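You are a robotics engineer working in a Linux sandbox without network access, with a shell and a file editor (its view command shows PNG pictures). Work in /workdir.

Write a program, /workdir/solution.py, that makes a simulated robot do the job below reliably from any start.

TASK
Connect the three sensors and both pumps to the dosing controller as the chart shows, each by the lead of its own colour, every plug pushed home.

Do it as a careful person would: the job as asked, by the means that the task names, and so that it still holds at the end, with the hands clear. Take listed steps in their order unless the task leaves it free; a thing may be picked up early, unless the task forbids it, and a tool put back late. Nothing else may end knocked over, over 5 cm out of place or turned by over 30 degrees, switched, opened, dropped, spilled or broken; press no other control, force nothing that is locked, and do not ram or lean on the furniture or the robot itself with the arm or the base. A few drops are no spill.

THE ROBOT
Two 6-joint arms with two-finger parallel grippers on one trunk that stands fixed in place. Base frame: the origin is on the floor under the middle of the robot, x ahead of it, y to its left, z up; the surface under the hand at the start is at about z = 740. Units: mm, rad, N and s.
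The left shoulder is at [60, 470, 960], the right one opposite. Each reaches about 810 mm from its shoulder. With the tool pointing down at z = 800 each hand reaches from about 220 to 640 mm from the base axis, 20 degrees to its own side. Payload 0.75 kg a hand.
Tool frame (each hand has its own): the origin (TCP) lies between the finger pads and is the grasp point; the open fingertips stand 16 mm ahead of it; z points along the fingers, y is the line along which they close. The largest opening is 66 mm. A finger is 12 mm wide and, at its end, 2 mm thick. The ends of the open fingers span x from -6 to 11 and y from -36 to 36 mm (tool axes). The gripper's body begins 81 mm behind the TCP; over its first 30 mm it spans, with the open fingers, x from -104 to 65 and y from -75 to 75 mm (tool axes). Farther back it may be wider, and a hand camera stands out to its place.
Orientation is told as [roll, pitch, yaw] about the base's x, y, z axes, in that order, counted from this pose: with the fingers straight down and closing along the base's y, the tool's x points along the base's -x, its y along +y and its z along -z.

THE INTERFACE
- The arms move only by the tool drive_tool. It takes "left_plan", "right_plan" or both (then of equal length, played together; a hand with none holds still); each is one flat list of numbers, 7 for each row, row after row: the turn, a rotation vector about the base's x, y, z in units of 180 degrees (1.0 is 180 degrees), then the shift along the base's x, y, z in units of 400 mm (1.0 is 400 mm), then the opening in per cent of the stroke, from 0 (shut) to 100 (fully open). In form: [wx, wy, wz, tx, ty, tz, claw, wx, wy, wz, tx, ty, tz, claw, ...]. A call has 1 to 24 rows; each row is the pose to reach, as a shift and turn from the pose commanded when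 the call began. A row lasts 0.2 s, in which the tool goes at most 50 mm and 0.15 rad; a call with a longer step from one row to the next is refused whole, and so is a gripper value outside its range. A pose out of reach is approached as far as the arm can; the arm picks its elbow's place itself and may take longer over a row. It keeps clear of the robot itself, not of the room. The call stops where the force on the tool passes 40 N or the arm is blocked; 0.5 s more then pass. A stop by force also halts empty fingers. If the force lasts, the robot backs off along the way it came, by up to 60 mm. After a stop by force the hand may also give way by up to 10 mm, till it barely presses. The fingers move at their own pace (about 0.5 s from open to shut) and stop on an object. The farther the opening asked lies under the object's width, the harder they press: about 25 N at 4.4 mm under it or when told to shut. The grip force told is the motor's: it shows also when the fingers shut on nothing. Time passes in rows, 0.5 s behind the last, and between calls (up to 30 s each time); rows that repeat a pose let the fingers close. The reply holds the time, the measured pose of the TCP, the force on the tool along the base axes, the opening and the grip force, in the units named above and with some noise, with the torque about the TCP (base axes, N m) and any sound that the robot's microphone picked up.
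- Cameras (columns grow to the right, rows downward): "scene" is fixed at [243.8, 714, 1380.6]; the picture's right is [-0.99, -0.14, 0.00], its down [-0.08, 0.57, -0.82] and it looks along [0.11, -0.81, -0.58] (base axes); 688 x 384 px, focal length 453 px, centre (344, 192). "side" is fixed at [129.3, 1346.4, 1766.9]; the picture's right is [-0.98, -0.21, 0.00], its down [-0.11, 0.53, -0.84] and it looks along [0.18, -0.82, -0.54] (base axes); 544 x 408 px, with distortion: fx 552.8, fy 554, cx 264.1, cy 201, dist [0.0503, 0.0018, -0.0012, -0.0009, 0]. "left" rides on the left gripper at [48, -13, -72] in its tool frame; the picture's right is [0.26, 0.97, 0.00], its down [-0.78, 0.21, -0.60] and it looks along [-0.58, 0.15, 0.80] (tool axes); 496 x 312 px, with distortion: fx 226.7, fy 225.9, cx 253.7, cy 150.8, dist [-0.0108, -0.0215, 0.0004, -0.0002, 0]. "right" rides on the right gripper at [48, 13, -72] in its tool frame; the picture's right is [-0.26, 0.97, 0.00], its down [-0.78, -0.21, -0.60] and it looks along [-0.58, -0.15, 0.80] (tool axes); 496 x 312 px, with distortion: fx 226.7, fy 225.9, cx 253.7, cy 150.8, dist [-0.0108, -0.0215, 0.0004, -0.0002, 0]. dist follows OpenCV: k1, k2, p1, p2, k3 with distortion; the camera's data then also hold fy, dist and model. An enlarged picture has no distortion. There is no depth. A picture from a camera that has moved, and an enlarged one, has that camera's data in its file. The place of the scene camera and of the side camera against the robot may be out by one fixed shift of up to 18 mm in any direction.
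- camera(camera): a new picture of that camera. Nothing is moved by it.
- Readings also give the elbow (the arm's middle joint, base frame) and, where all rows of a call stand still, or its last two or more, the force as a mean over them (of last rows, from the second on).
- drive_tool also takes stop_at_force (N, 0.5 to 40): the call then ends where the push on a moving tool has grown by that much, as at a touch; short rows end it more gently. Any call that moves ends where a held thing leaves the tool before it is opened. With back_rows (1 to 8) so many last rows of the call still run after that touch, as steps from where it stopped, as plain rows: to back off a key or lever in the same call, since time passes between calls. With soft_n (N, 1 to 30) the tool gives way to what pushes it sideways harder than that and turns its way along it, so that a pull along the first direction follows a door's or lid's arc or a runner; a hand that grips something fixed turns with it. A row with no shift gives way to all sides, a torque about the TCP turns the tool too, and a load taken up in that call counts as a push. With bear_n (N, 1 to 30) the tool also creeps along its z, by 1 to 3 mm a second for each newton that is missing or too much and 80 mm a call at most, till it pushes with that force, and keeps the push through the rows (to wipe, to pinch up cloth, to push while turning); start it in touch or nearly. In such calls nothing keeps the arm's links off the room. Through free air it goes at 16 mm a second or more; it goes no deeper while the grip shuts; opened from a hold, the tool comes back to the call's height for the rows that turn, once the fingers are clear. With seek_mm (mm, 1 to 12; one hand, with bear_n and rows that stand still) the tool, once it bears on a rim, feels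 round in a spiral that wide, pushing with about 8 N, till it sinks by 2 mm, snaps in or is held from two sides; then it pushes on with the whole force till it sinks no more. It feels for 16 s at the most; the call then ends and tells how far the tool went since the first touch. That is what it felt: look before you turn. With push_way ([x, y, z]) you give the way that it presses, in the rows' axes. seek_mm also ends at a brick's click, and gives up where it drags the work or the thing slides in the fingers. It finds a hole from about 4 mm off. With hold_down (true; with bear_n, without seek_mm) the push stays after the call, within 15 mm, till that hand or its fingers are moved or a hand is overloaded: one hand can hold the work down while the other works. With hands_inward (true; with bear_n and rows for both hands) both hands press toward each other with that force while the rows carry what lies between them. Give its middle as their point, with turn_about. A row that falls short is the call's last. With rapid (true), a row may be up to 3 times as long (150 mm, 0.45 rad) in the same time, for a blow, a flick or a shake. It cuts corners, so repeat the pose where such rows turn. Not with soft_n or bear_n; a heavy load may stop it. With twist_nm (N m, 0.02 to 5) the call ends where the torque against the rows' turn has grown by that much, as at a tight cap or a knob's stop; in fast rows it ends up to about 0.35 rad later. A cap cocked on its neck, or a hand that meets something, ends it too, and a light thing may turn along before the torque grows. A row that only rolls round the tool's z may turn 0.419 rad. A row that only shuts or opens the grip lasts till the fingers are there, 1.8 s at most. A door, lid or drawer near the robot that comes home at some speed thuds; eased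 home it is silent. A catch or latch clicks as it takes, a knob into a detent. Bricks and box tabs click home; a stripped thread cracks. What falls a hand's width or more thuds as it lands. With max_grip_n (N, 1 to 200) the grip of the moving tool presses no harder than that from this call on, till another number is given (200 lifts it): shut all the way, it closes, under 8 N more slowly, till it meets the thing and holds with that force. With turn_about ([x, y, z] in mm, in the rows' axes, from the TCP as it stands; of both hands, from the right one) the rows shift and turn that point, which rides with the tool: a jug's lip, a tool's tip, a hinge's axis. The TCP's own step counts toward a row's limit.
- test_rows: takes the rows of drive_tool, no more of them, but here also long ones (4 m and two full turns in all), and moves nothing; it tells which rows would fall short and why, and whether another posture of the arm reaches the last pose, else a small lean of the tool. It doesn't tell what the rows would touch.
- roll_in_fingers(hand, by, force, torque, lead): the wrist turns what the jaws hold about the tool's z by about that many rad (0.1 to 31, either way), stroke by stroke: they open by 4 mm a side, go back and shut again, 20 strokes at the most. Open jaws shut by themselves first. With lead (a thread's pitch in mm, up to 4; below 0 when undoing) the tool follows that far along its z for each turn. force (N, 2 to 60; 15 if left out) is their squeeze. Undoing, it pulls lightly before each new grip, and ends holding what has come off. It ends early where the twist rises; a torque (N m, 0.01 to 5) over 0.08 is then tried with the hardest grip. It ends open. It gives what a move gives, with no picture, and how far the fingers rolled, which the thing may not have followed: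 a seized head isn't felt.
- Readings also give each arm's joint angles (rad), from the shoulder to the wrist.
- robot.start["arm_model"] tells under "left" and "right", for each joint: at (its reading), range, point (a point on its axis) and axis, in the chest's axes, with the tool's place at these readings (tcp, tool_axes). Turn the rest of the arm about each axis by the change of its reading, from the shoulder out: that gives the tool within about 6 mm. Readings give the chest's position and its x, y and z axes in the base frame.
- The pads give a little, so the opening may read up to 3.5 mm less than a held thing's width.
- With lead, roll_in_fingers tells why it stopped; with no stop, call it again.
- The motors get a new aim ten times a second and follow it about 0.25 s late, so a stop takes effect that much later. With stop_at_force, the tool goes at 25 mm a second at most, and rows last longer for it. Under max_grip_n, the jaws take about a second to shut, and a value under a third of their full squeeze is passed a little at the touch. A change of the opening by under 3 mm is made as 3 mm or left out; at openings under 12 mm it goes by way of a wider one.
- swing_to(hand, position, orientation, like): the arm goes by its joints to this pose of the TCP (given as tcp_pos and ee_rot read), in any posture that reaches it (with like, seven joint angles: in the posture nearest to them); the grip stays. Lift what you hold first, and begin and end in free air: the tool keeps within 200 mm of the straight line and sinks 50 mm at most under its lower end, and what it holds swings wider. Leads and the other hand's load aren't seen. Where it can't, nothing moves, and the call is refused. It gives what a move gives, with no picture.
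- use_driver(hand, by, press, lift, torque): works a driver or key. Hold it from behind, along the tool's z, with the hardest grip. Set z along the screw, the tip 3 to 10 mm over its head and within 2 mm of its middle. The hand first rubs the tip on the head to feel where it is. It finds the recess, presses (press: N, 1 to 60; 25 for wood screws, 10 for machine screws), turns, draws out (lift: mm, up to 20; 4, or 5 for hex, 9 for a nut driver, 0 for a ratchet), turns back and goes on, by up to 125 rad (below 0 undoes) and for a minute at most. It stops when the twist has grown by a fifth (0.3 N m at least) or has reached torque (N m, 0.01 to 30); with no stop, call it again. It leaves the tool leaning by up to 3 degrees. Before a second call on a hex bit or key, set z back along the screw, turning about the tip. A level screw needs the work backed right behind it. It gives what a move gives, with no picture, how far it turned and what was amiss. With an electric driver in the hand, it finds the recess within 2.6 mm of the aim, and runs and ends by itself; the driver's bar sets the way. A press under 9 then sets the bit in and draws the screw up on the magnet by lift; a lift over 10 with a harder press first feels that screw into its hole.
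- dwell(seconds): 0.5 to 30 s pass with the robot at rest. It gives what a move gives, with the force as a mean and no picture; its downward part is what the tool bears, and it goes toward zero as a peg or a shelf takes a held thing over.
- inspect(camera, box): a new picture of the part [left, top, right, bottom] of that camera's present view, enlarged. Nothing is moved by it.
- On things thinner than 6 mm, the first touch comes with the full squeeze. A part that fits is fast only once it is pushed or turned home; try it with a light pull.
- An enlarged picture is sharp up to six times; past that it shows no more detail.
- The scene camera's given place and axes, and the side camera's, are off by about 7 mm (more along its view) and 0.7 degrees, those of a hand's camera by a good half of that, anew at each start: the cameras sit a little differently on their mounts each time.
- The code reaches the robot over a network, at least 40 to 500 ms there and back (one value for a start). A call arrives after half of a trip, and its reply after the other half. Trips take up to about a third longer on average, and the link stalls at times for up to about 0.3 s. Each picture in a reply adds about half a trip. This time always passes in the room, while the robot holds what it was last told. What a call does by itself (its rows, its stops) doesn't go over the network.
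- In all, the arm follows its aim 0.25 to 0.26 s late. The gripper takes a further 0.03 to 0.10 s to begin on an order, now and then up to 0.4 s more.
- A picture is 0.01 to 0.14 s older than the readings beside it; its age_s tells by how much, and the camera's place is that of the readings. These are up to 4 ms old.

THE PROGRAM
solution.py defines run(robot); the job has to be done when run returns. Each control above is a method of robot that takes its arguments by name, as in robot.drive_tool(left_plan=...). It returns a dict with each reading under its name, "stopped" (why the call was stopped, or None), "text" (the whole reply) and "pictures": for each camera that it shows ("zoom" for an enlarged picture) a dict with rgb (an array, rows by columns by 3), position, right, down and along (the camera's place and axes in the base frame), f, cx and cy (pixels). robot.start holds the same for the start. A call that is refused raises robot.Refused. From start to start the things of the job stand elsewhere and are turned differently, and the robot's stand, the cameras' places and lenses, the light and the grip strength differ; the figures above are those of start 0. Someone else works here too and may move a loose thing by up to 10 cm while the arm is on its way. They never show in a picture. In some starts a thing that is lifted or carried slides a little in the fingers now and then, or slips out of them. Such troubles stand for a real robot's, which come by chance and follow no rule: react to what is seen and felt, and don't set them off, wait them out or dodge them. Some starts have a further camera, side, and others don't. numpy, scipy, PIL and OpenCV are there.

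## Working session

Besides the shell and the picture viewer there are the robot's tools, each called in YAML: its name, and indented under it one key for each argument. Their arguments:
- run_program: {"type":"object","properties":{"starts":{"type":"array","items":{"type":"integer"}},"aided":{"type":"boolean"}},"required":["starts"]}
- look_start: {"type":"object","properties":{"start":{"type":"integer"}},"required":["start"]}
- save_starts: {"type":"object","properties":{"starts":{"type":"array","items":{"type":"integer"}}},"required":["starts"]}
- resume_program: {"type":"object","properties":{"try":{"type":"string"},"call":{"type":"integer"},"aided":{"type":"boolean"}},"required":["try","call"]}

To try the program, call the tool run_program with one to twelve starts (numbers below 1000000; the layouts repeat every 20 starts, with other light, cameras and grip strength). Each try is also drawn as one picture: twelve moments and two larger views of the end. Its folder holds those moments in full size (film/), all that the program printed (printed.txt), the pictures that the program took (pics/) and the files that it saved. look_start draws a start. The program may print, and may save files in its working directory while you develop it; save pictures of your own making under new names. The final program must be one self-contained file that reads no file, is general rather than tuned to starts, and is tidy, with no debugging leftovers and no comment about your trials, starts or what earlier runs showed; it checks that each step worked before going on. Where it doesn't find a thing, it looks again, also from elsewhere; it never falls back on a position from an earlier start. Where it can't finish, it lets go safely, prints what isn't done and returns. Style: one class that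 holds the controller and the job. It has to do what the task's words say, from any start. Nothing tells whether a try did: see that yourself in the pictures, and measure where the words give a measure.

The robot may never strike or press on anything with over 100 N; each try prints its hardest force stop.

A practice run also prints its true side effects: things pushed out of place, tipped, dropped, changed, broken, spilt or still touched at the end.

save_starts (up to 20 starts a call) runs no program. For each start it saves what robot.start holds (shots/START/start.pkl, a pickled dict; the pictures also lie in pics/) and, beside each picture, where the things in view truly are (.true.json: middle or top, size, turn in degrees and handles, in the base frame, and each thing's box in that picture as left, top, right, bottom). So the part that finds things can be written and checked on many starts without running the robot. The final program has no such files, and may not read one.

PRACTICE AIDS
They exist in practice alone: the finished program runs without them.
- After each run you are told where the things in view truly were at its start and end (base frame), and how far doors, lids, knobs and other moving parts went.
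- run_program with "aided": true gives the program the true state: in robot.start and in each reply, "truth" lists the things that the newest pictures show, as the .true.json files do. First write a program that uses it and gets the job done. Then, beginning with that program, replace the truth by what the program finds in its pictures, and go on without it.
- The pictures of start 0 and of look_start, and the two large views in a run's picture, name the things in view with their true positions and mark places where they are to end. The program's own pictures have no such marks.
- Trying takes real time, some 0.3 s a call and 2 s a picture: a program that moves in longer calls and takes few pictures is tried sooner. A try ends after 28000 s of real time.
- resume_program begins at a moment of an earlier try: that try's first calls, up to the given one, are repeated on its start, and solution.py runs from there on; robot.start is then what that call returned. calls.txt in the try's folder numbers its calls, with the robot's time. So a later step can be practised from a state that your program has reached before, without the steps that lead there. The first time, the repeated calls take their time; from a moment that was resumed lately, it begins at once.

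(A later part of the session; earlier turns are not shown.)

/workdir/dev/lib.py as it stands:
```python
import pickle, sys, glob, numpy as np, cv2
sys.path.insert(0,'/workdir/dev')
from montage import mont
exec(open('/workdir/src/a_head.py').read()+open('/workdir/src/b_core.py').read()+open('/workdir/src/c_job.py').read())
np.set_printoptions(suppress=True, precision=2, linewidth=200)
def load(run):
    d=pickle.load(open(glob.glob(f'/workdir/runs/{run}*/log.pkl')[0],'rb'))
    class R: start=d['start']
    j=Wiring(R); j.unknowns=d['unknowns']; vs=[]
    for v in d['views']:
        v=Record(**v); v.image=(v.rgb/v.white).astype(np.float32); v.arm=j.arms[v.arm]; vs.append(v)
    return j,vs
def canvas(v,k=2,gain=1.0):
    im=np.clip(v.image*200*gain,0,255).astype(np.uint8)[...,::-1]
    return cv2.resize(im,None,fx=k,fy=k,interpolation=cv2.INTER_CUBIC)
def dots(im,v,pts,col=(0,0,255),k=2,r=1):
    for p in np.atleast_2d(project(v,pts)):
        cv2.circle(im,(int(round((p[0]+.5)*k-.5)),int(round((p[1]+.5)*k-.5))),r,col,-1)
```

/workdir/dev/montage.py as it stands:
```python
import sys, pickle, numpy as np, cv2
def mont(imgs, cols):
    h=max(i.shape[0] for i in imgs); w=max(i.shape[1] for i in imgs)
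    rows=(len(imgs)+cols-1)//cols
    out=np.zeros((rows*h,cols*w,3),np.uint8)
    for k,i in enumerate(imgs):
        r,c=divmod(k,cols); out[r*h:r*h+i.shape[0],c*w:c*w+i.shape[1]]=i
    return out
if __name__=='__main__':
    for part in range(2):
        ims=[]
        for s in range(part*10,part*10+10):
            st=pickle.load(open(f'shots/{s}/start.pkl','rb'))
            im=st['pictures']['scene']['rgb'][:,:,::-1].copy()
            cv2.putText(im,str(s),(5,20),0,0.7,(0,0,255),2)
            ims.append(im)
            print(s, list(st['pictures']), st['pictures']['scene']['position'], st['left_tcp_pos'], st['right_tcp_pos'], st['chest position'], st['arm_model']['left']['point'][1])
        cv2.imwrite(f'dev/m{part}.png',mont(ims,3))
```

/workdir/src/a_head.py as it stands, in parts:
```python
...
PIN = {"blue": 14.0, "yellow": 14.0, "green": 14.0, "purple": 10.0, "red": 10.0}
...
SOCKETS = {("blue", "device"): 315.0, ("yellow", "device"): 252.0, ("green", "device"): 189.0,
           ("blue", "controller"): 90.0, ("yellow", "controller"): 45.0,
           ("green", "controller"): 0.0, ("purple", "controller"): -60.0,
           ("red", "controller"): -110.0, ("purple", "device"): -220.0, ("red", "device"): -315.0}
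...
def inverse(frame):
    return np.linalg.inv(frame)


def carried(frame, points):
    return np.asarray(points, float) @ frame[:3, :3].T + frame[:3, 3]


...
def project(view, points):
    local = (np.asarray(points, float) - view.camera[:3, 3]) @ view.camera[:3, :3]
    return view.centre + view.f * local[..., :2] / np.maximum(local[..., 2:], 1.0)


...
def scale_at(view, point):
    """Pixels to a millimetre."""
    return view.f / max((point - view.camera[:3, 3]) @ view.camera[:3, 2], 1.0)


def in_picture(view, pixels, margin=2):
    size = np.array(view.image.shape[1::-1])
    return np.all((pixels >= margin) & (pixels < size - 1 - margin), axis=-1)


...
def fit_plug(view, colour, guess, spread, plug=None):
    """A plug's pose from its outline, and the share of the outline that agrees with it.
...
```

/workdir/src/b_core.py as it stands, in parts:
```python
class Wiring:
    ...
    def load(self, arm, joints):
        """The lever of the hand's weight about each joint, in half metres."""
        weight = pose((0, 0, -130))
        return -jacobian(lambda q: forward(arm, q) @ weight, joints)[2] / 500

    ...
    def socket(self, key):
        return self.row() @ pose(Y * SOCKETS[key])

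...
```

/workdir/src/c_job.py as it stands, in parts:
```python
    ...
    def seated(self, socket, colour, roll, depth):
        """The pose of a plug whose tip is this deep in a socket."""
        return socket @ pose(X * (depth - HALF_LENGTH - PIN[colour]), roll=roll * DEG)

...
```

```bash
cd /workdir; cat runs/010_start0/dbg.txt | grep -v "^    move" | cut -c1-190 | head -230
```

```text
mount left True [ 9.3  2.3 -2.1]
  rings v2 {'bld': 48, 'yed': 48, 'grd': 48, 'blc': 48, 'yec': 48, 'grc': 48, 'puc': 48, 'rec': 48, 'pud': 48} local [ 0. -0. -0.] [-0. -0.  0.] row [535.8   5.6   0.2] -1.77
  rings v3 {'yed': 38, 'grd': 48, 'blc': 48, 'yec': 48, 'grc': 38, 'puc': 34, 'rec': 48} local [ 0.2 -0.4  0. ] [ 0.1 -0.  -0. ] row [536.1  13.5   0.6] 0.14
  rings v4 {'bld': 48, 'yed': 48, 'grd': 48} local [0.1 0.1 0.1] [-0.  -0.1  0.1] row [537.2  15.    0.6] 0.61
  rings v5 {'bld': 13, 'yed': 48, 'grd': 38, 'blc': 48, 'yec': 48, 'grc': 48, 'puc': 48} local [ 0.2 -0.3  0.4] [-0.  -0.1 -0.1] row [535.8  13.2   1. ] 0.32
  rings v6 {'grd': 6, 'blc': 48, 'yec': 48, 'grc': 48, 'puc': 21} local [-0.3  0.   0. ] [ 0.1 -0.   0. ] row [536.2  13.    1.2] 0.3
calibrated left [ 0.2  0.2 -0.5 -1.9 -0.2  2.4  0.   0.   0.1  0.  -0.  -0. ] [ 9.3  2.  -1.9]
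  table v7 bl(264,-0,746 h-110 q1.00 c0.0) bl(302,-8,746 h-106 q1.00 c0.0) ye(393,11,746 h-84 q1.00 c0.0) ye(354,3,746 h-83 q0.99 c0.0) gr(446,48,748 h-65 q1.00 c0.0*) gr(485,65,747 h-64 q1.
mount right True [-4.5  1.6  2.9]
  rings v10 {'puc': 48, 'rec': 48, 'pud': 48} local [ 0. -0. -0.] [ 0.  0. -0.] row [531.9   9.    1.1] -0.24
  rings v11 {'rec': 15, 'pud': 48, 'red': 48} local [ 0.  -0.1  0.2] [-0.  0. -0.] row [530.9   8.1   1.1] -0.36
  rings v12 {'yec': 48, 'grc': 48, 'puc': 48, 'rec': 48} local [-0.1 -0.1 -0.1] [0.1 0.1 0. ] row [530.2   7.7   1.1] -0.47
  rings v13 {'yec': 48, 'grc': 48, 'puc': 48, 'rec': 48} local [ 0.  -0.1 -0. ] [0.  0.  0.1] row [529.8   7.5   1.1] -0.53
calibrated right [-1.3 -0.3  0.2  2.6  1.4  1.2  0.  -0.1  0.  -0.  -0.  -0. ] [-4.5  1.5  2.8]
  table v14 bl(294,-8,746 h-107 q0.95 c0.0*) bl(264,-0,746 h-110 q1.00 c0.0) ye(347,2,746 h-82 q0.94 c0.0) ye(386,10,746 h-85 q0.92 c0.0) gr(446,48,748 h-65 q1.00 c0.0*) gr(485,65,747 h-64 q
PLAN c33 t58.0 rec right re(438,-153,746 h80 q0.99 c0.0*) lean 0 tilt 22 cost 0.4
  close v15 re(438,-151,746 h80 q0.99 c0.0*) 0 28
  jaws 0 -> 12.9 24.8
  held v16 q0.77 n1 change [-3.   0.2  1.9] [ 0.4 -0.9 -1.8]
 INSERT c43 rec roll 0
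  rings v17 {'grc': 14, 'rec': 19, 'pud': 24} local [-0.1 -0.1 -0.1] [-0.  0. -0.] row [530.1   7.9   1.1] -0.5
  rings v18 {'rec': 16} local [ 0.2 -0.  -0.8] [ 0. -0.  0.] row [530.1   7.9   1.1] -0.5
  held v18 q0.78 n2 change [ 0.5 -0.3 -0.8] [-0.1 -1.4  0.5]
  push from [-6.6 -0.4 -1.4] aim (0, 0.2)
   press c51 f0 want [-3.6  0.   0.2] tip [-4.5 -0.4 -0.5] F [-11.6, -11.0, 2.2]
   press c52 f0 want [-1.5  0.   0.2] tip [-1.6 -1.7 -0.6] F [-10.5, -10.8, 1.7]
   press c53 f0 want [1.4 0.  0.2] tip [ 0.3 -0.1 -0.2] F [-12.1, -10.7, 2.1]
   press c54 f0 want [3.3 0.  0.2] tip [ 2.  -0.4 -0.6] F [-14.2, -11.5, 2.4]
   press c55 f0 want [5.  0.  0.2] tip [ 3.  -0.2 -0.9] F [-16.2, -12.5, 2.8]
   press c56 f0 want [6.  0.  0.2] tip [ 3.5 -0.1 -0.9] F [-16.4, -12.8, 3.2]
   press c57 f4 want [4.7 0.1 1.1] tip [ 3.5  0.1 -0.6] F [-14.0, -12.2, 2.1]
   press c58 f8 want [4.7 0.1 1.7] tip [ 3.6 -0.3 -0.1] F [-6.7, -0.7, -11.2]
   press c59 f10 want [4.8 0.3 2. ] tip [ 3.7 -0.3 -0. ] F [-5.9, 0.2, -10.5]
   press c60 f10 want [4.9 0.5 2.2] tip [ 3.7 -0.3 -0. ] F [-2.5, 5.9, -9.7]
  PUSH False
  rings v19 {'rec': 16} local [ 0.2 -0.2 -0.7] [-0. -0.  0.] row [530.1   7.9   1.1] -0.5
  held v19 q0.80 n1 change [-0.2  0.1  0.2] [-0.6  1.8  0.3]
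  push from [-7.6 -0.6 -1.5] aim (0, 0.2)
   press c67 f0 want [-4.6 -0.   0.2] tip [-4.8 -1.3  1.2] F [12.4, 12.6, -5.2]
   press c68 f0 want [-1.8 -0.   0.2] tip [-2.2 -0.6  1.2] F [-7.5, -7.2, 4.4]
   press c69 f0 want [0.8 0.  0.2] tip [ 0.9 -0.5  0.8] F [-11.6, -10.5, 1.7]
   press c70 f0 want [ 3.9 -0.   0.2] tip [ 2.7 -0.4 -0.3] F [-15.0, -13.1, 3.2]
   press c71 f0 want [ 5.7 -0.   0.2] tip [ 3.8 -0.3 -0.4] F [-17.0, -14.3, 4.4]
   press c72 f0 want [ 6.8 -0.   0.2] tip [ 4.1 -0.3 -0.4] F [-16.2, -15.2, 3.4]
   press c73 f6 want [ 6.6 -0.3 -0.4] tip [ 5.2 -0.2 -0.3] F [-14.0, -7.6, 4.6]
   press c74 f6 want [ 7.7 -0.2 -0.3] tip [ 5.6 -0.2 -0.3] F [-21.3, -16.4, 4.7]
   press c75 f12 want [ 8.1 -0.2 -0.3] tip [ 6.4 -0.3 -0.6] F [-24.7, -15.2, 5.2]
  !! c76 t133.6 ['heard: snap']
   press c76 f18 want [ 8.9 -0.3 -0.6] tip [10.9 -0.5 -0.3] F [-22.4, -10.6, 1.6]
  PUSH True
  jaws 30 -> 30.0 0.0
  rings v20 {'puc': 48, 'rec': 18} local [ 0.1 -0.2 -0.2] [-0. -0. -0.] row [530.7   8.4   1.1] -0.42
 HOME v20 rec True q0.63 [ 0.4 -0.3 -0.1] [-2.7  0.   0.1]
  table v21 bl(264,-0,746 h-110 q1.00 c0.0) bl(294,-8,746 h-107 q0.95 c0.0) ye(386,9,746 h-83 q0.91 c0.0) ye(347,2,746 h-82 q0.78 c0.0) gr(478,63,746 h-64 q0.85 c0.0) gr(440,46,746 h-66 q0.8
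PLAN c82 t146.0 red right re(479,-153,747 h42 q0.99 c0.0*) lean -8 tilt 22 cost 2.3
  close v22 re(480,-152,746 h41 q0.99 c0.0*) 0 28
  jaws 0 -> 12.9 24.9
  held v23 q0.83 n1 change [-1.6 -0.  -0.1] [-1.2 -3.2 -1.1]
 INSERT c92 red roll 0
  rings v24 {'pud': 22, 'red': 14} local [ 0.1  0.1 -0.4] [ 0.  0. -0.] row [530.5   8.5   1.3] -0.47
  rings v25 {'red': 17} local [ 0.2  0.3 -0.4] [0. 0. 0.] row [530.5   8.5   1.3] -0.47
  held v25 q0.76 n1 change [ 0.  -0.1  0. ] [-0.6  0.6 -0.1]
  push from [-6.7  0.7 -1.1] aim (0, 0.2)
   press c100 f0 want [-3.7  0.   0.2] tip [-3.4  0.6  1.1] F [-1.5, -1.5, -5.8]
   press c101 f0 want [-0.4  0.   0.2] tip [ 1.5 -2.1  1. ] F [-8.2, -4.2, 3.1]
   press c102 f0 want [4.5 0.  0.2] tip [ 3.1 -0.4 -0.5] F [-14.6, -5.2, 3.6]
   press c103 f0 want [6.1 0.  0.2] tip [ 3.9 -0.4 -0.6] F [-16.9, -6.2, 4.3]
   press c104 f4 want [5.1 0.3 0.9] tip [ 3.9 -0.5 -0.4] F [10.3, 7.2, -6.2]
   press c105 f8 want [5.1 0.8 1.4] tip [4.1 0.  0.7] F [-15.5, -4.2, -8.5]
   press c106 f14 want [6.6 0.  0.7] tip [ 7.2 -0.8  0. ] F [-25.9, -6.3, 5.8]
  !! c107 t194.1 ['heard: snap']
   press c107 f14 want [ 9.7 -0.8  0. ] tip [10.8 -0.5 -0. ] F [-24.6, -5.9, 5.1]
  PUSH True
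  jaws 30 -> 30.0 0.0
  rings v26 {'red': 18} local [ 0.  -0.1 -0. ] [-0. -0. -0.] row [530.5   8.6   1.3] -0.46
 HOME v26 red True q0.67 [ 0.3 -0.4 -0. ] [-1.   0.1  0.2]
  table v27 bl(264,-0,746 h-110 q1.00 c0.0) bl(294,-8,746 h-107 q0.95 c0.0) ye(387,11,746 h-85 q0.94 c0.0) ye(348,3,746 h-83 q0.94 c0.0) gr(478,63,746 h-64 q0.85 c0.0) gr(440,46,746 h-66 q0.
PLAN c113 t205.4 pud right pu(354,-94,745 h107 q1.00 c0.0*) lean 0 tilt 22 cost 0.3
  close v28 pu(352,-93,746 h107 q1.00 c0.0*) 0 28
  jaws 0 -> 12.9 25.0
  held v29 q0.72 n30 change [ 0.4 -0.1  0.3] [ 0.3 -1.2 -0.1]
 INSERT c123 pud roll 0
  rings v30 {'rec': 7, 'pud': 17} local [-0.1 -0.1 -0.1] [-0.  0. -0.] row [530.5   8.5   1.3] -0.46
  rings v31 {'pud': 23} local [ 0.2  0.3 -0.3] [ 0.  -0.   0.1] row [530.5   8.5   1.3] -0.46
  held v31 q0.77 n23 change [-0.1  0.   0.1] [-0.   0.1  0.4]
  push from [-5.7  0.5  0.4] aim (0, 0.2)
   press c131 f0 want [-2.7  0.   0.2] tip [-2.9  0.8 -0.2] F [-5.3, -3.3, 2.7]
   press c132 f0 want [0.1 0.  0.2] tip [-0.  -0.3 -1.1] F [-9.7, -5.4, 4.0]
   press c133 f0 want [3.  0.  0.2] tip [ 2.1  0.2 -0.3] F [-12.6, -8.9, 4.9]
   press c134 f0 want [5.1 0.  0.2] tip [ 4.   0.2 -0.4] F [-18.5, -11.1, 7.9]
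   press c135 f0 want [ 6.5  0.2 -0.4] tip [ 4.   0.3 -0.5] F [-13.2, -8.2, 7.0]
   press c136 f6 want [ 6.5  0.3 -0.5] tip [ 4.2  0.3 -0.5] F [-20.4, -9.7, 7.2]
   press c137 f12 want [ 6.7  0.3 -0.5] tip [ 6.4  0.3 -0.4] F [-20.8, -8.1, 6.1]
   press c138 f12 want [ 8.9  0.3 -0.4] tip [ 6.7  0.3 -0.5] F [-25.9, -10.9, 6.5]
  !! c139 t251.5 ['heard: snap']
   press c139 f18 want [ 9.2  0.3 -0.5] tip [10.8  0.  -0.6] F [-29.2, -11.5, 4.6]
  PUSH True
  jaws 30 -> 30.0 0.0
  rings v32 {'pud': 17, 'red': 23} local [ 0.  -0.2 -0.2] [-0.  0. -0.] row [530.6   8.7   1.3] -0.45
 HOME v32 pud True q0.63 [ 0.5  0.1 -0.3] [-0.5 -0.1 -0.2]
  table v33 bl(264,-0,746 h-110 q1.00 c0.0) bl(294,-8,746 h-107 q0.95 c0.0) ye(386,9,746 h-85 q0.99 c0.0*) ye(348,2,747 h-83 q0.77 c0.1*) gr(440,46,747 h-66 q1.00 c0.0*) gr(479,62,747 h-64 q
PLAN c146 t265.1 grd left gr(479,62,747 h-64 q1.00 c0.0*) lean 16 tilt 22 cost 2.2
  close v34 gr(479,62,747 h-65 q1.00 c0.0*) 0 28
  jaws 0 -> 12.9 25.0
  held v35 q0.90 n1 change [-2.3  0.1 -1.7] [0.7 1.2 0.7]
 INSERT c158 grd roll 0
  rings v36 {'bld': 48, 'yed': 21, 'grd': 7, 'blc': 48} local [ 0.7 -0.1 -0.3] [ 0.  -0.1  0. ] row [530.7   8.4   1.6] -0.44
  rings v37 {'yed': 6, 'grd': 24} local [ 0.5 -0.4  0.5] [ 0.2 -0.1 -0.1] row [530.7   8.4   1.6] -0.44
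  held v37 q0.89 n1 change [ 0.  -0.1  0.1] [-0.1 -0.7 -0.4]
  push from [-6.5 -0.4  0.8] aim (0, 0.2)
   press c166 f0 want [-3.5  0.   0.2] tip [-4.8  0.1 -0.7] F [-10.5, 9.0, 1.9]
   press c167 f0 want [-1.8  0.   0.2] tip [-3.2 -0.2 -1. ] F [-10.2, 8.2, 1.9]
   press c168 f0 want [-0.2  0.   0.2] tip [-0.8 -0.  -1.3] F [-11.6, 7.2, 2.1]
   press c169 f0 want [ 2.2 -0.   0.2] tip [ 1.2  1.  -0.8] F [-11.1, 7.0, 1.9]
   press c170 f0 want [ 4.2 -0.   0.2] tip [ 2.   0.4 -0.7] F [-13.3, 7.8, 3.2]
   press c171 f4 want [ 3.2 -0.3  0.9] tip [3.8 0.1 0.7] F [7.1, -7.2, -6.4]
   press c172 f4 want [ 5.  -0.3  0.9] tip [ 4.9 -0.   0.6] F [-15.0, 8.5, 2.6]
   press c173 f4 want [ 7.4 -0.   0.6] tip [ 7.9 -0.   0.6] F [-11.4, 5.5, 3.5]
   press c174 f4 want [10.4 -0.   0.6] tip [ 9.  -0.2  0.4] F [-18.8, 9.7, 5.2]
   press c175 f4 want [11.5 -0.2  0.4] tip [ 9.4 -0.1  0.4] F [-20.5, 10.1, 6.3]
   press c176 f10 want [11.9 -0.1  0.4] tip [10.9 -0.4 -0. ] F [-26.5, 12.9, 8.8]
  !! c177 t318.6 ['heard: snap']
   press c177 f10 want [13.4 -0.4 -0. ] tip [14.6 -0.3 -0. ] F [-19.2, 7.9, 7.2]
  PUSH True
  jaws 30 -> 30.0 0.1
  rings v38 {'yed': 48, 'grd': 25} local [ 0.5 -0.1 -0.1] [-0.  -0.1 -0. ] row [530.7   8.3   1.7] -0.43
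 HOME v38 grd True q0.62 [-0.1  0.   0.2] [-0.5  0.1  0.6]
  table v39 bl(295,-10,746 h-106 q1.00 c0.0*) bl(258,-1,747 h-110 q0.71 c0.0*) ye(387,8,746 h-84 q0.99 c0.0*) ye(348,1,746 h-83 q0.99 c0.1*) gr(438,49,747 h-71 q1.00 c0.0*) pu(316,-105,748 h
PLAN c183 t329.4 grc left gr(438,49,747 h-71 q1.00 c0.0*) lean 0 tilt 22 cost 1.8
  close v40 gr(438,48,746 h-71 q1.00 c0.0*) 0 28
  jaws 0 -> 12.9 25.0
  held v41 q0.76 n1 change [-2.3 -0.1  0.9] [-0.9 -1.7  0.7]
 INSERT c194 grc roll -20
  rings v42 {'grc': 29, 'puc': 39, 'rec': 21} local [-0.1 -0.1 -0. ] [-0.1 -0.  -0. ] row [530.9   8.1   1.7] -0.44
  rings v43 {'grc': 26} local [ 0.4 -0.6  0.3] [-0.  -0.  -0.1] row [530.9   8.1   1.7] -0.44
  held v43 q0.76 n1 change [ 0.3  0.1 -0.5] [-0.1  0.1 -0.3]
  push from [-6.7 -0.  -0.9] aim (0, 0.2)
   press c202 f0 want [-3.7  0.   0.2] tip [-2.9 -0.5  0.7] F [-15.1, 14.3, 2.2]
   press c203 f0 want [ 0.1 -0.   0.2] tip [ 0.7 -1.2  0.8] F [-15.7, 14.1, 2.2]
   press c204 f0 want [ 3.7 -0.   0.2] tip [ 2.4 -1.2 -0.7] F [-20.8, 19.8, 5.3]
   press c205 f0 want [5.4 0.  0.2] tip [ 3.5 -0.3 -0.2] F [5.6, -7.7, -6.7]
   press c206 f0 want [ 6.5 -0.   0.2] tip [ 4.9 -0.3 -0.4] F [-15.2, 13.0, 4.7]
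   press c207 f0 want [ 7.4 -0.3 -0.4] tip [ 5.7 -0.2 -0.5] F [-19.4, 18.9, 5.5]
   press c208 f6 want [ 8.2 -0.2 -0.5] tip [ 9.5 -0.2 -0.4] F [-21.9, 16.5, 6.3]
   press c209 f6 want [12.  -0.2 -0.4] tip [10.9 -0.5 -0.9] F [-29.0, 22.9, 6.6]
   press c210 f6 want [13.4 -0.5 -0.9] tip [11.1 -0.5 -1. ] F [-18.3, 12.1, 8.4]
   press c211 f12 want [13.6 -0.5 -1. ] tip [13.7 -0.7 -1.3] F [-23.8, 15.9, 4.9]
  !! c212 t381.4 ['heard: snap', 'stopped in row 3 (left hand): the force on the tool passed its limit at 40 N (the readings are from after the stop); the commanded pose is now the measured 
   press c212 f12 want [16.2 -0.7 -1.3] tip [15.6 -0.4 -1.2] F [-5.7, 5.9, 3.5]
  PUSH True
  jaws 30 -> 30.0 0.1
  rings v44 {'blc': 43, 'yec': 38, 'grc': 23, 'puc': 48, 'rec': 13} local [-0.1 -0.3  0.2] [-0.1 -0.1 -0.2] row [531.2   7.7   1.9] -0.49
 HOME v44 grc True q0.51 [0.2 0.6 0.1] [ 4.   0.3 -0.8]
  table v45 bl(295,-16,746 h-106 q1.00 c0.0*) bl(258,-2,746 h-111 q0.75 c0.0*) ye(350,-6,746 h-84 q1.00 c0.2*) ye(383,-5,746 h-64 q1.00 c0.0*) pu(316,-108,746 h109 q0.67 c0.0)
PLAN c218 t391.9 yed left ye(383,-5,746 h-64 q1.00 c0.0*) lean 0 tilt 22 cost 0.3
  close v46 ye(384,-5,746 h-64 q1.00 c0.0*) 0 28
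  jaws 0 -> 12.9 25.3
  held v47 q0.96 n1 change [-3.4 -0.1  0.4] [-0.4  0.5  1.7]
 INSERT c228 yed roll 0
  rings v48 {'bld': 22, 'grd': 22} local [ 0.3 -0.1  0.2] [ 0. -0. -0.] row [531.2   7.7   1.9] -0.48
  rings v49 {'bld': 6, 'yed': 26} local [ 0.7 -0.6  0.3] [ 0.1 -0.1 -0.1] row [531.2   7.7   1.9] -0.48
  held v49 q0.94 n1 change [-0.1  0.   0.2] [ 0.4  0.1 -0.4]
  push from [-7.8 -0.5  0.5] aim (0, 0.2)
   press c236 f0 want [-4.8  0.   0.2] tip [-5.1 -0.1  0.1] F [-10.1, 5.0, 3.6]
   press c237 f0 want [-2.1  0.   0.2] tip [-2.3 -0.9 -0.6] F [-10.9, 4.9, 3.6]
   press c238 f0 want [ 0.7 -0.   0.2] tip [ 0.5 -1.9 -0.3] F [-11.1, 6.3, 3.1]
   press c239 f0 want [3.5 0.  0.2] tip [ 1.4 -1.3 -0.8] F [-17.0, 6.5, 5.9]
   press c240 f0 want [ 4.4 -0.   0.2] tip [ 1.5 -1.3 -0.9] F [-17.8, 7.6, 6.5]
   press c241 f4 want [2.7 1.1 1.1] tip [ 2.8 -0.  -0. ] F [6.7, -6.3, -7.1]
   press c242 f4 want [4.  1.1 1.1] tip [2.7 0.  0.3] F [3.8, -4.0, -9.3]
   press c243 f8 want [3.9 1.1 1.1] tip [2.8 0.  0.3] F [0.8, -4.8, -9.4]
   press c244 f10 want [4. 1. 1.] tip [ 2.8 -0.   0.3] F [0.9, -4.7, -8.3]
   press c245 f10 want [4.  1.1 0.9] tip [2.8 0.  0.4] F [-7.2, -0.3, -6.6]
  PUSH False
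  rings v50 {'yed': 27} local [ 0.7 -0.4  0.6] [-0.  -0.1 -0.1] row [531.2   7.7   1.9] -0.48
  held v50 q0.88 n1 change [ 0.1  0.  -0.1] [-0.2  0.5 -0.6]
  push from [-7.5 -1.1  0.4] aim (0, 0.2)
   press c252 f0 want [-4.5  0.   0.2] tip [-3.   1.3  0.5] F [-8.4, 3.4, 4.1]
   press c253 f0 want [0.  0.  0.2] tip [ 0.1 -0.1 -0.9] F [-11.5, 5.1, 2.8]
   press c254 f0 want [3.1 0.  0.2] tip [ 1.9  0.3 -0.5] F [-16.9, 5.3, 6.7]
   press c255 f0 want [4.9 0.  0.2] tip [ 2.   0.3 -0.5] F [-19.1, 6.8, 7.4]
   press c256 f4 want [ 3.2 -0.2  0.8] tip [ 2.   0.2 -0.6] F [-9.6, 1.2, 4.8]
   press c257 f8 want [ 3.2 -0.4  1.4] tip [ 4.6 -0.3  0.3] F [-2.6, -0.2, -10.3]
   press c258 f8 want [ 7.1 -0.3  0.3] tip [ 8.3 -0.2  0.4] F [-15.5, 3.9, 4.0]
   press c259 f8 want [10.8 -0.2  0.4] tip [ 9.9 -0.1  0.2] F [-23.3, 8.3, 7.3]
   press c260 f8 want [12.4 -0.1  0.2] tip [10.2 -0.   0.1] F [-24.4, 8.4, 6.5]
  !! c261 t466.1 ['heard: snap']
   press c261 f14 want [12.7 -0.   0.1] tip [14.8 -0.1 -0.1] F [-22.9, 7.8, 6.4]
  PUSH True
  jaws 30 -> 30.0 0.0
  rings v51 {'bld': 48, 'yed': 26, 'grd': 24} local [ 0.1 -0.3  0.4] [-0.1 -0.1 -0.1] row [531.2   7.7   1.9] -0.47
 HOME v51 yed True q0.61 [-0.2 -0.1  0.1] [-1.9 -0.   0.2]
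  table v52 bl(296,-18,746 h-118 q1.00 c0.0*) bl(258,-2,746 h-118 q0.97 c0.0*) ye(365,-1,746 h-95 q1.00 c0.0*) pu(316,-108,746 h109 q0.67 c0.0)
PLAN c267 t477.6 yec left ye(365,-1,746 h-95 q1.00 c0.0*) lean 0 tilt 22 cost 0.8
  close v53 ye(364,-3,745 h-95 q1.00 c0.0*) 0 28
  jaws 0 -> 12.9 25.0
  held v54 q0.87 n1 change [-2.6 -0.1  1.9] [ 0.1 -0.4 -0.7]
 INSERT c278 yec roll -10
  rings v55 {'grd': 9, 'yec': 17, 'puc': 48} local [-0.2  0.2 -0.1] [-0.   0.   0.2] row [531.2   7.7   1.9] -0.47
  rings v56 {'yec': 27} local [ 0.5 -0.3  0.1] [-0.  -0.  -0.1] row [531.2   7.7   1.9] -0.47
  held v56 q0.77 n1 change [ 0.2  0.1 -0.1] [-0.4 -0.3 -0.3]
  push from [-6.5 -1.8 -0.3] aim (0, 0.2)
   press c286 f0 want [-3.5 -0.   0.2] tip [-2.8 -0.   0.3] F [-11.8, 11.0, 2.4]
   press c287 f0 want [0.2 0.  0.2] tip [ 0.4  0.1 -0.5] F [-13.7, 13.4, 2.5]
   press c288 f0 want [3.4 0.  0.2] tip [2.7 0.  0. ] F [-15.7, 15.6, 3.6]
   press c289 f0 want [5.7 0.  0.2] tip [ 3.  -0.1  0. ] F [-17.0, 15.8, 4.1]
   press c290 f4 want [4.2 0.1 0.3] tip [4.4 0.1 0. ] F [-12.1, 9.3, 4.2]
   press c291 f4 want [6.9 0.1 0. ] tip [ 5.1 -0.1  0.1] F [-18.3, 15.4, 4.6]
   press c292 f10 want [ 7.6 -0.1  0.1] tip [ 9.  -0.2  0.2] F [-17.9, 10.5, 2.0]
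   press c293 f10 want [11.5 -0.2  0.2] tip [10.1 -0.2 -0.2] F [-24.0, 17.2, 3.5]
   press c294 f10 want [12.6 -0.2 -0.2] tip [10.4 -0.1 -0.2] F [-25.0, 16.7, 4.1]
   press c295 f16 want [12.9 -0.1 -0.2] tip [10.9 -0.4 -0.1] F [-27.0, 16.2, 3.9]
  !! c296 t526.1 ['heard: snap']
   press c296 f22 want [13.4 -0.4 -0.1] tip [15.2 -0.3 -0.2] F [-27.3, 14.1, 2.1]
  PUSH True
  jaws 30 -> 30.0 0.1
  rings v57 {'blc': 48, 'yec': 25, 'grc': 29, 'puc': 8} local [ 0.1 -0.3  0.3] [-0.1 -0.1 -0.1] row [531.3   7.6   2. ] -0.48
 HOME v57 yec True q0.61 [-0.   0.2 -0.1] [ 2.6 -0.1  0.2]
  table v58 bl(258,-2,746 h-119 q1.00 c0.0*) bl(296,-19,746 h-118 q1.00 c0.0*) pu(316,-108,746 h109 q0.67 c0.0)
PLAN c302 t539.3 bld left bl(296,-19,746 h-118 q1.00 c0.0*) lean 0 tilt 22 cost 0.4
  close v59 bl(296,-19,746 h-119 q1.00 c0.0*) 0 28
  jaws 0 -> 12.9 25.0
  held v60 q0.96 n1 change [ 0.4 -0.1  1.3] [ 1.1 -3.3  0.3]
 INSERT c312 bld roll 0
  rings v61 {'yed': 17, 'grd': 16} local [ 0.3 -0.2 -0. ] [-0. -0.  0.] row [531.2   7.6   2. ] -0.47
  rings v62 {'bld': 29} local [ 1.  -0.5  0.6] [-0.  -0.1 -0.1] row [531.2   7.6   2. ] -0.47
  held v62 q0.93 n1 change [ 0.3  0.1 -0.1] [ 0.  -0.5  0. ]
  push from [-6.4 -2.2  1.5] aim (0, 0.2)
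   press c320 f0 want [-3.4 -0.   0.2] tip [-3.4  0.1 -0.4] F [-12.6, 2.7, 1.8]
   press c321 f0 want [-0.4 -0.   0.2] tip [-0.4  0.3 -0.6] F [-11.4, 3.5, 2.8]
```

```bash
cd /workdir; ls runs/010_start11 runs/010_start11/film | head -40; cat runs/010_start11/printed.txt | head -30; grep -E "^(PLAN|XX|END| HOME|  PUSH| LAY|mount|calib|Trace|  !!)" runs/010_start11/dbg.txt | cut -c1-170
```

```text
runs/010_start11:
calls.txt
dbg.txt
film
film.png
log.pkl
pics
printed.txt
solution.py
states.pkl

runs/010_start11/film:
00_0s.png
01_35s.png
02_61s.png
03_95s.png
04_121s.png
05_174s.png
06_219s.png
07_311s.png
08_384s.png
09_529s.png
10_621s.png
11_715s.png
trying again: something is in the way of the fingers
trying again: something is in the way of the fingers
trying again: something is in the way of the fingers
trying again: something is in the way of the fingers
trying again: something is in the way of the fingers
trying again: something is in the way of the fingers
trying again: something is in the way of the fingers
trying again: something is in the way of the fingers
not done: the blue lead is not in the controller
mount left True [ 1.1  2.3 -2.1]
calibrated left [ 0.1  0.1 -0.3 -0.7  1.7 -1.4  0.  -0.   0.   0.  -0.   0. ] [ 1.5  2.4 -2. ]
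mount right True [-2.1  2.4  3. ]
calibrated right [ 0.6  0.1 -0.4 -1.   0.8 -1.   0.   0.  -0.   0.   0.  -0. ] [-1.9  2.2  3. ]
PLAN c33 t42.1 rec right re(399,-232,747 h105 q1.00 c0.0*) lean -16 tilt 22 cost 2.6
  PUSH False
  PUSH False
  PUSH False
  !! c108 t146.2 ['heard: snap']
  PUSH True
 HOME v22 rec True q0.66 [-0.   0.2  0.1] [-0.2  0.  -0. ]
PLAN c114 t155.8 yec right ye(336,-80,747 h-110 q1.00 c0.0*) lean 0 tilt 22 cost 1.3
  !! c143 t192.1 ['heard: snap']
  PUSH True
 HOME v28 yec True q0.65 [0.2 0.1 0.1] [-2.4  0.1 -0.2]
PLAN c149 t201.5 red right re(444,-220,747 h76 q0.96 c0.0*) lean -24 tilt 32 cost 6.9
  !! c193 t269.7 ['heard: snap']
  PUSH True
 HOME v37 red True q0.47 [ 0.3 -0.2 -0.2] [1.1 0.1 0.4]
PLAN c199 t279.3 pud right pu(289,-182,745 h99 q1.00 c0.0*) lean 0 tilt 22 cost 0.6
  !! c225 t311.3 ['heard: snap']
  PUSH True
 HOME v43 pud True q0.61 [ 0.5 -0.2 -0.1] [-3.2 -0.  -0.4]
PLAN c231 t319.9 puc right pu(248,-199,745 h97 q0.99 c0.0*) lean 8 tilt 22 cost 0.8
  !! c257 t353.4 ['heard: snap']
  PUSH True
 HOME v49 puc True q0.89 [ 0.5 -0.1 -0.3] [0.2 0.3 0.2]
PLAN c264 t365.1 yed left ye(374,-94,746 h-112 q0.99 c0.0*) lean 16 tilt 22 cost 3.1
  !! c292 t400.7 ['heard: snap']
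  PUSH True
 HOME v55 yed True q0.64 [0.1 0.1 0.1] [-2.6  0.1 -0. ]
PLAN c298 t409.4 bld left bl(286,-100,746 h-93 q0.99 c0.0*) lean 0 tilt 22 cost 0.8
  !! c327 t444.6 ['heard: snap']
  PUSH True
 HOME v61 bld True q0.65 [-0.2 -0.4 -0. ] [-1.9 -0.1  0.8]
PLAN c333 t452.7 grc right gr(365,-6,746 h-86 q0.99 c0.0*) lean 8 tilt 12 cost 4.3
  !! c364 t502.1 ['heard: snap']
  PUSH True
 HOME v67 grc True q0.68 [0.2 0.1 0. ] [-3.2  0.  -0.9]
PLAN c370 t511.3 blc right bl(249,-79,746 h-81 q1.00 c0.0*) lean 0 tilt 22 cost 1.0
XX c377 t517.9 pick: something is in the way of the fingers
PLAN c381 t523.5 blc right bl(249,-79,746 h-81 q1.00 c0.0*) lean 0 tilt 22 cost 1.0
XX c389 t531.6 pick: something is in the way of the fingers
PLAN c394 t542.9 grd left gr(401,-7,747 h-88 q0.99 c1.0*) lean 8 tilt 22 cost 0.8
  !! c428 t592.7 ['stopped in row 3 (left hand): the force on the tool passed its limit at 40 N (the readings are from after the stop); the commanded pose is now the meas
  PUSH False
  !! c453 t625.6 ['heard: snap']
  PUSH True
 HOME v78 grd True q0.69 [0.3 0.3 0.3] [-0.9 -0.1 -0. ]
PLAN c459 t634.2 blc left bl(247,-79,746 h-75 q1.00 c0.0*) lean 0 tilt 22 cost 0.9
XX c467 t641.9 pick: something is in the way of the fingers
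PLAN c471 t646.9 blc left bl(248,-79,746 h-75 q1.00 c0.0*) lean 0 tilt 22 cost 0.9
XX c479 t655.0 pick: something is in the way of the fingers
PLAN c483 t659.9 blc left bl(247,-79,745 h-74 q1.00 c0.0*) lean 0 tilt 22 cost 0.9
XX c490 t666.9 pick: something is in the way of the fingers
PLAN c494 t671.6 blc left bl(248,-79,745 h-74 q1.00 c0.0*) lean 0 tilt 22 cost 0.9
XX c501 t678.6 pick: something is in the way of the fingers
PLAN c505 t683.3 blc left bl(247,-79,746 h-74 q1.00 c0.0*) lean 0 tilt 22 cost 0.9
XX c513 t691.5 pick: something is in the way of the fingers
PLAN c517 t696.2 blc left bl(247,-79,745 h-75 q1.00 c0.0*) lean 0 tilt 22 cost 0.9
XX c526 t706.8 pick: something is in the way of the fingers
END plugged 9 failures ['blue', 'blue', 'blue', 'blue', 'blue', 'blue', 'blue', 'blue'] t 714.9 wall 1476 cpu 25
```

```bash
cd /workdir; python3 -c "
import json
d=json.load(open('shots/11/pics/000_scene.true.json')) if __import__('os').path.exists('shots/11/pics/000_scene.true.json') else None
print(json.dumps(d)[:3500])
"; ls shots/11 shots/11/pics
```

```text
{"time_s": 0.0, "things": [{"name": "blue lead", "centre": [277.0, 37.0, 743.0], "corners": [[249.0, -75.0, 747.0], [289.0, -78.0, 747.0], [300.0, 136.0, 742.0], [273.0, 141.0, 742.0]], "top_z": 747.0, "box": [312, 293, 389, 376]}, {"name": "blue plug", "centre": [247.0, -99.0, 747.0], "size": [14.0, 14.0, 52.0], "yaw": -121.0, "tilt": 90, "foot_top_z": [740.0, 754.0], "box": [386, 285, 398, 300]}, {"name": "blue plug", "centre": [287.0, -102.0, 747.0], "size": [14.0, 14.0, 52.0], "yaw": -92.0, "tilt": 90, "foot_top_z": [740.0, 754.0], "box": [364, 281, 376, 296]}, {"name": "yellow lead", "centre": [400.0, 38.0, 744.0], "corners": [[345.0, -60.0, 747.0], [383.0, -74.0, 747.0], [448.0, 113.0, 742.0], [401.0, 127.0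, 746.0]], "top_z": 748.0, "box": [222, 286, 331, 351]}, {"name": "yellow plug", "centre": [337.0, -83.0, 747.0], "size": [14.0, 14.0, 52.0], "yaw": 82.0, "tilt": 90, "foot_top_z": [740.0, 754.0], "box": [329, 282, 349, 296]}, {"name": "yellow plug", "centre": [375.0, -96.0, 747.0], "size": [14.0, 14.0, 52.0], "yaw": 44.0, "tilt": 90, "foot_top_z": [740.0, 754.0], "box": [311, 276, 331, 289]}, {"name": "green lead", "centre": [377.0, 130.0, 743.0], "corners": [[354.0, 229.0, 742.0], [365.0, 15.0, 747.0], [405.0, 17.0, 747.0], [388.0, 232.0, 742.0]], "top_z": 747.0, "box": [224, 309, 304, 384]}, {"name": "green plug", "centre": [366.0, -9.0, 747.0], "size": [14.0, 14.0, 52.0], "yaw": 95.0, "tilt": 90, "foot_top_z": [740.0, 754.0], "box": [301, 298, 314, 314]}, {"name": "green plug", "centre": [406.0, -7.0, 747.0], "size": [14.0, 14.0, 52.0], "yaw": -85.0, "tilt": 90, "foot_top_z": [740.0, 754.0], "box": [277, 295, 290, 312]}, {"name": "purple lead", "centre": [290.0, -321.0, 743.0], "corners": [[252.0, -211.0, 747.0], [290.0, -421.0, 742.0], [324.0, -413.0, 742.0], [292.0, -205.0, 747.0]], "top_z": 747.0, "box": [381, 227, 407, 264]}, {"name": "purple plug", "centre": [249.0, -190.0, 747.0], "size": [14.0, 14.0, 48.0], "yaw": -23.0, "tilt": 90, "foot_top_z": [740.0, 754.0], "box": [398, 264, 406, 276]}, {"name": "purple plug", "centre": [288.0, -183.0, 747.0], "size": [14.0, 14.0, 48.0], "yaw": -15.0, "tilt": 90, "foot_top_z": [740.0, 754.0], "box": [376, 262, 385, 275]}, {"name": "red lead", "centre": [429.0, -363.0, 743.0], "corners": [[406.0, -255.0, 747.0], [410.0, -459.0, 742.0], [444.0, -461.0, 742.0], [444.0, -245.0, 747.0]], "top_z": 747.0, "box": [314, 217, 360, 246]}, {"name": "red plug", "centre": [400.0, -234.0, 747.0], "size": [14.0, 14.0, 48.0], "yaw": 114.0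, "tilt": 90, "foot_top_z": [740.0, 754.0], "box": [329, 246, 337, 257]}, {"name": "red plug", "centre": [439.0, -224.0, 747.0], "size": [14.0, 14.0, 48.0], "yaw": 92.0, "tilt": 90, "foot_top_z": [740.0, 754.0], "box": [309, 246, 317, 257]}]}
shots/11:
pics
start.pkl

shots/11/pics:
000_left.json
000_left.png
000_left.true.json
000_right.json
000_right.png
000_right.true.json
000_scene.json
000_scene.png
000_scene.true.json
000_side.json
000_side.png
000_side.true.json
```

```bash
cd /workdir; cat > dev/t1.py <<'E'
exec(open('/workdir/dev/lib.py').read())
for run in ('010_start11','010_start0'):
    j,vs=load(run)
    print(run)
    for key in SOCKETS:
        out=[]
        for v in vs[14:]:
            j.unknowns=v.unknowns
            s=j.socket(key); c=carried(s,-X*14)
            if not in_picture(v,project(v,c),20) or scale_at(v,c)<1.5 or not hasattr(v,'seen') or not v.seen: continue
            best=(None,0)
            for roll in (0,-20,20):
                home=j.seated(s,key[0],roll,PIN[key[0]])
                p,q=fit_plug(v,key[0],home,(3,0.7,0.7,0.2,0.02,0.02))
                if q>best[1]: best=((inverse(home)@p)[:3,3],q)
            if best[1]>0.5: out.append(f"v{v.n}:{best[0][0]:.1f}({best[1]:.2f},s{scale_at(v,c):.1f})")
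        print(key,*out)
E
python3 dev/t1.py
```

```text
010_start11
('blue', 'device') v61:-0.2(0.65,s2.8)
('yellow', 'device') v55:0.1(0.64,s2.8) v59:-0.6(0.60,s2.0) v61:0.1(0.91,s3.1)
('green', 'device') v78:0.4(0.66,s2.8)
('blue', 'controller')
('yellow', 'controller') v28:0.3(0.65,s2.9) v67:0.1(0.68,s2.9)
('green', 'controller') v67:0.4(0.68,s2.8)
('purple', 'controller') v49:0.6(0.64,s3.0) v67:0.2(0.73,s2.6)
('red', 'controller') v22:0.2(0.65,s2.9) v49:-0.6(0.73,s2.9)
('purple', 'device') v43:0.6(0.67,s2.9)
('red', 'device') v41:-0.0(0.57,s1.9)
010_start0
('blue', 'device') v63:-0.6(0.65,s2.8)
('yellow', 'device') v51:-0.2(0.61,s2.8) v61:-1.1(0.55,s1.9) v63:-0.4(0.68,s2.9)
('green', 'device') v38:0.1(0.60,s2.8) v48:-0.9(0.57,s2.0) v51:-0.5(0.70,s3.0) v67:-0.9(0.74,s1.7)
('blue', 'controller') v69:-0.8(0.68,s2.7)
('yellow', 'controller') v57:-0.1(0.61,s2.8) v69:-0.0(0.64,s2.9) v73:0.2(0.57,s2.0)
('green', 'controller') v44:0.3(0.51,s2.8) v55:0.1(0.52,s1.9) v57:0.2(0.65,s2.8) v83:0.0(0.61,s2.1) v85:0.2(0.57,s3.1)
('purple', 'controller')
('red', 'controller') v20:0.4(0.67,s3.0) v42:-0.2(0.64,s1.8) v85:0.1(0.71,s2.9)
('purple', 'device') v32:0.5(0.64,s3.0)
('red', 'device') v26:0.4(0.68,s2.9) v30:0.4(0.59,s1.9)
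```

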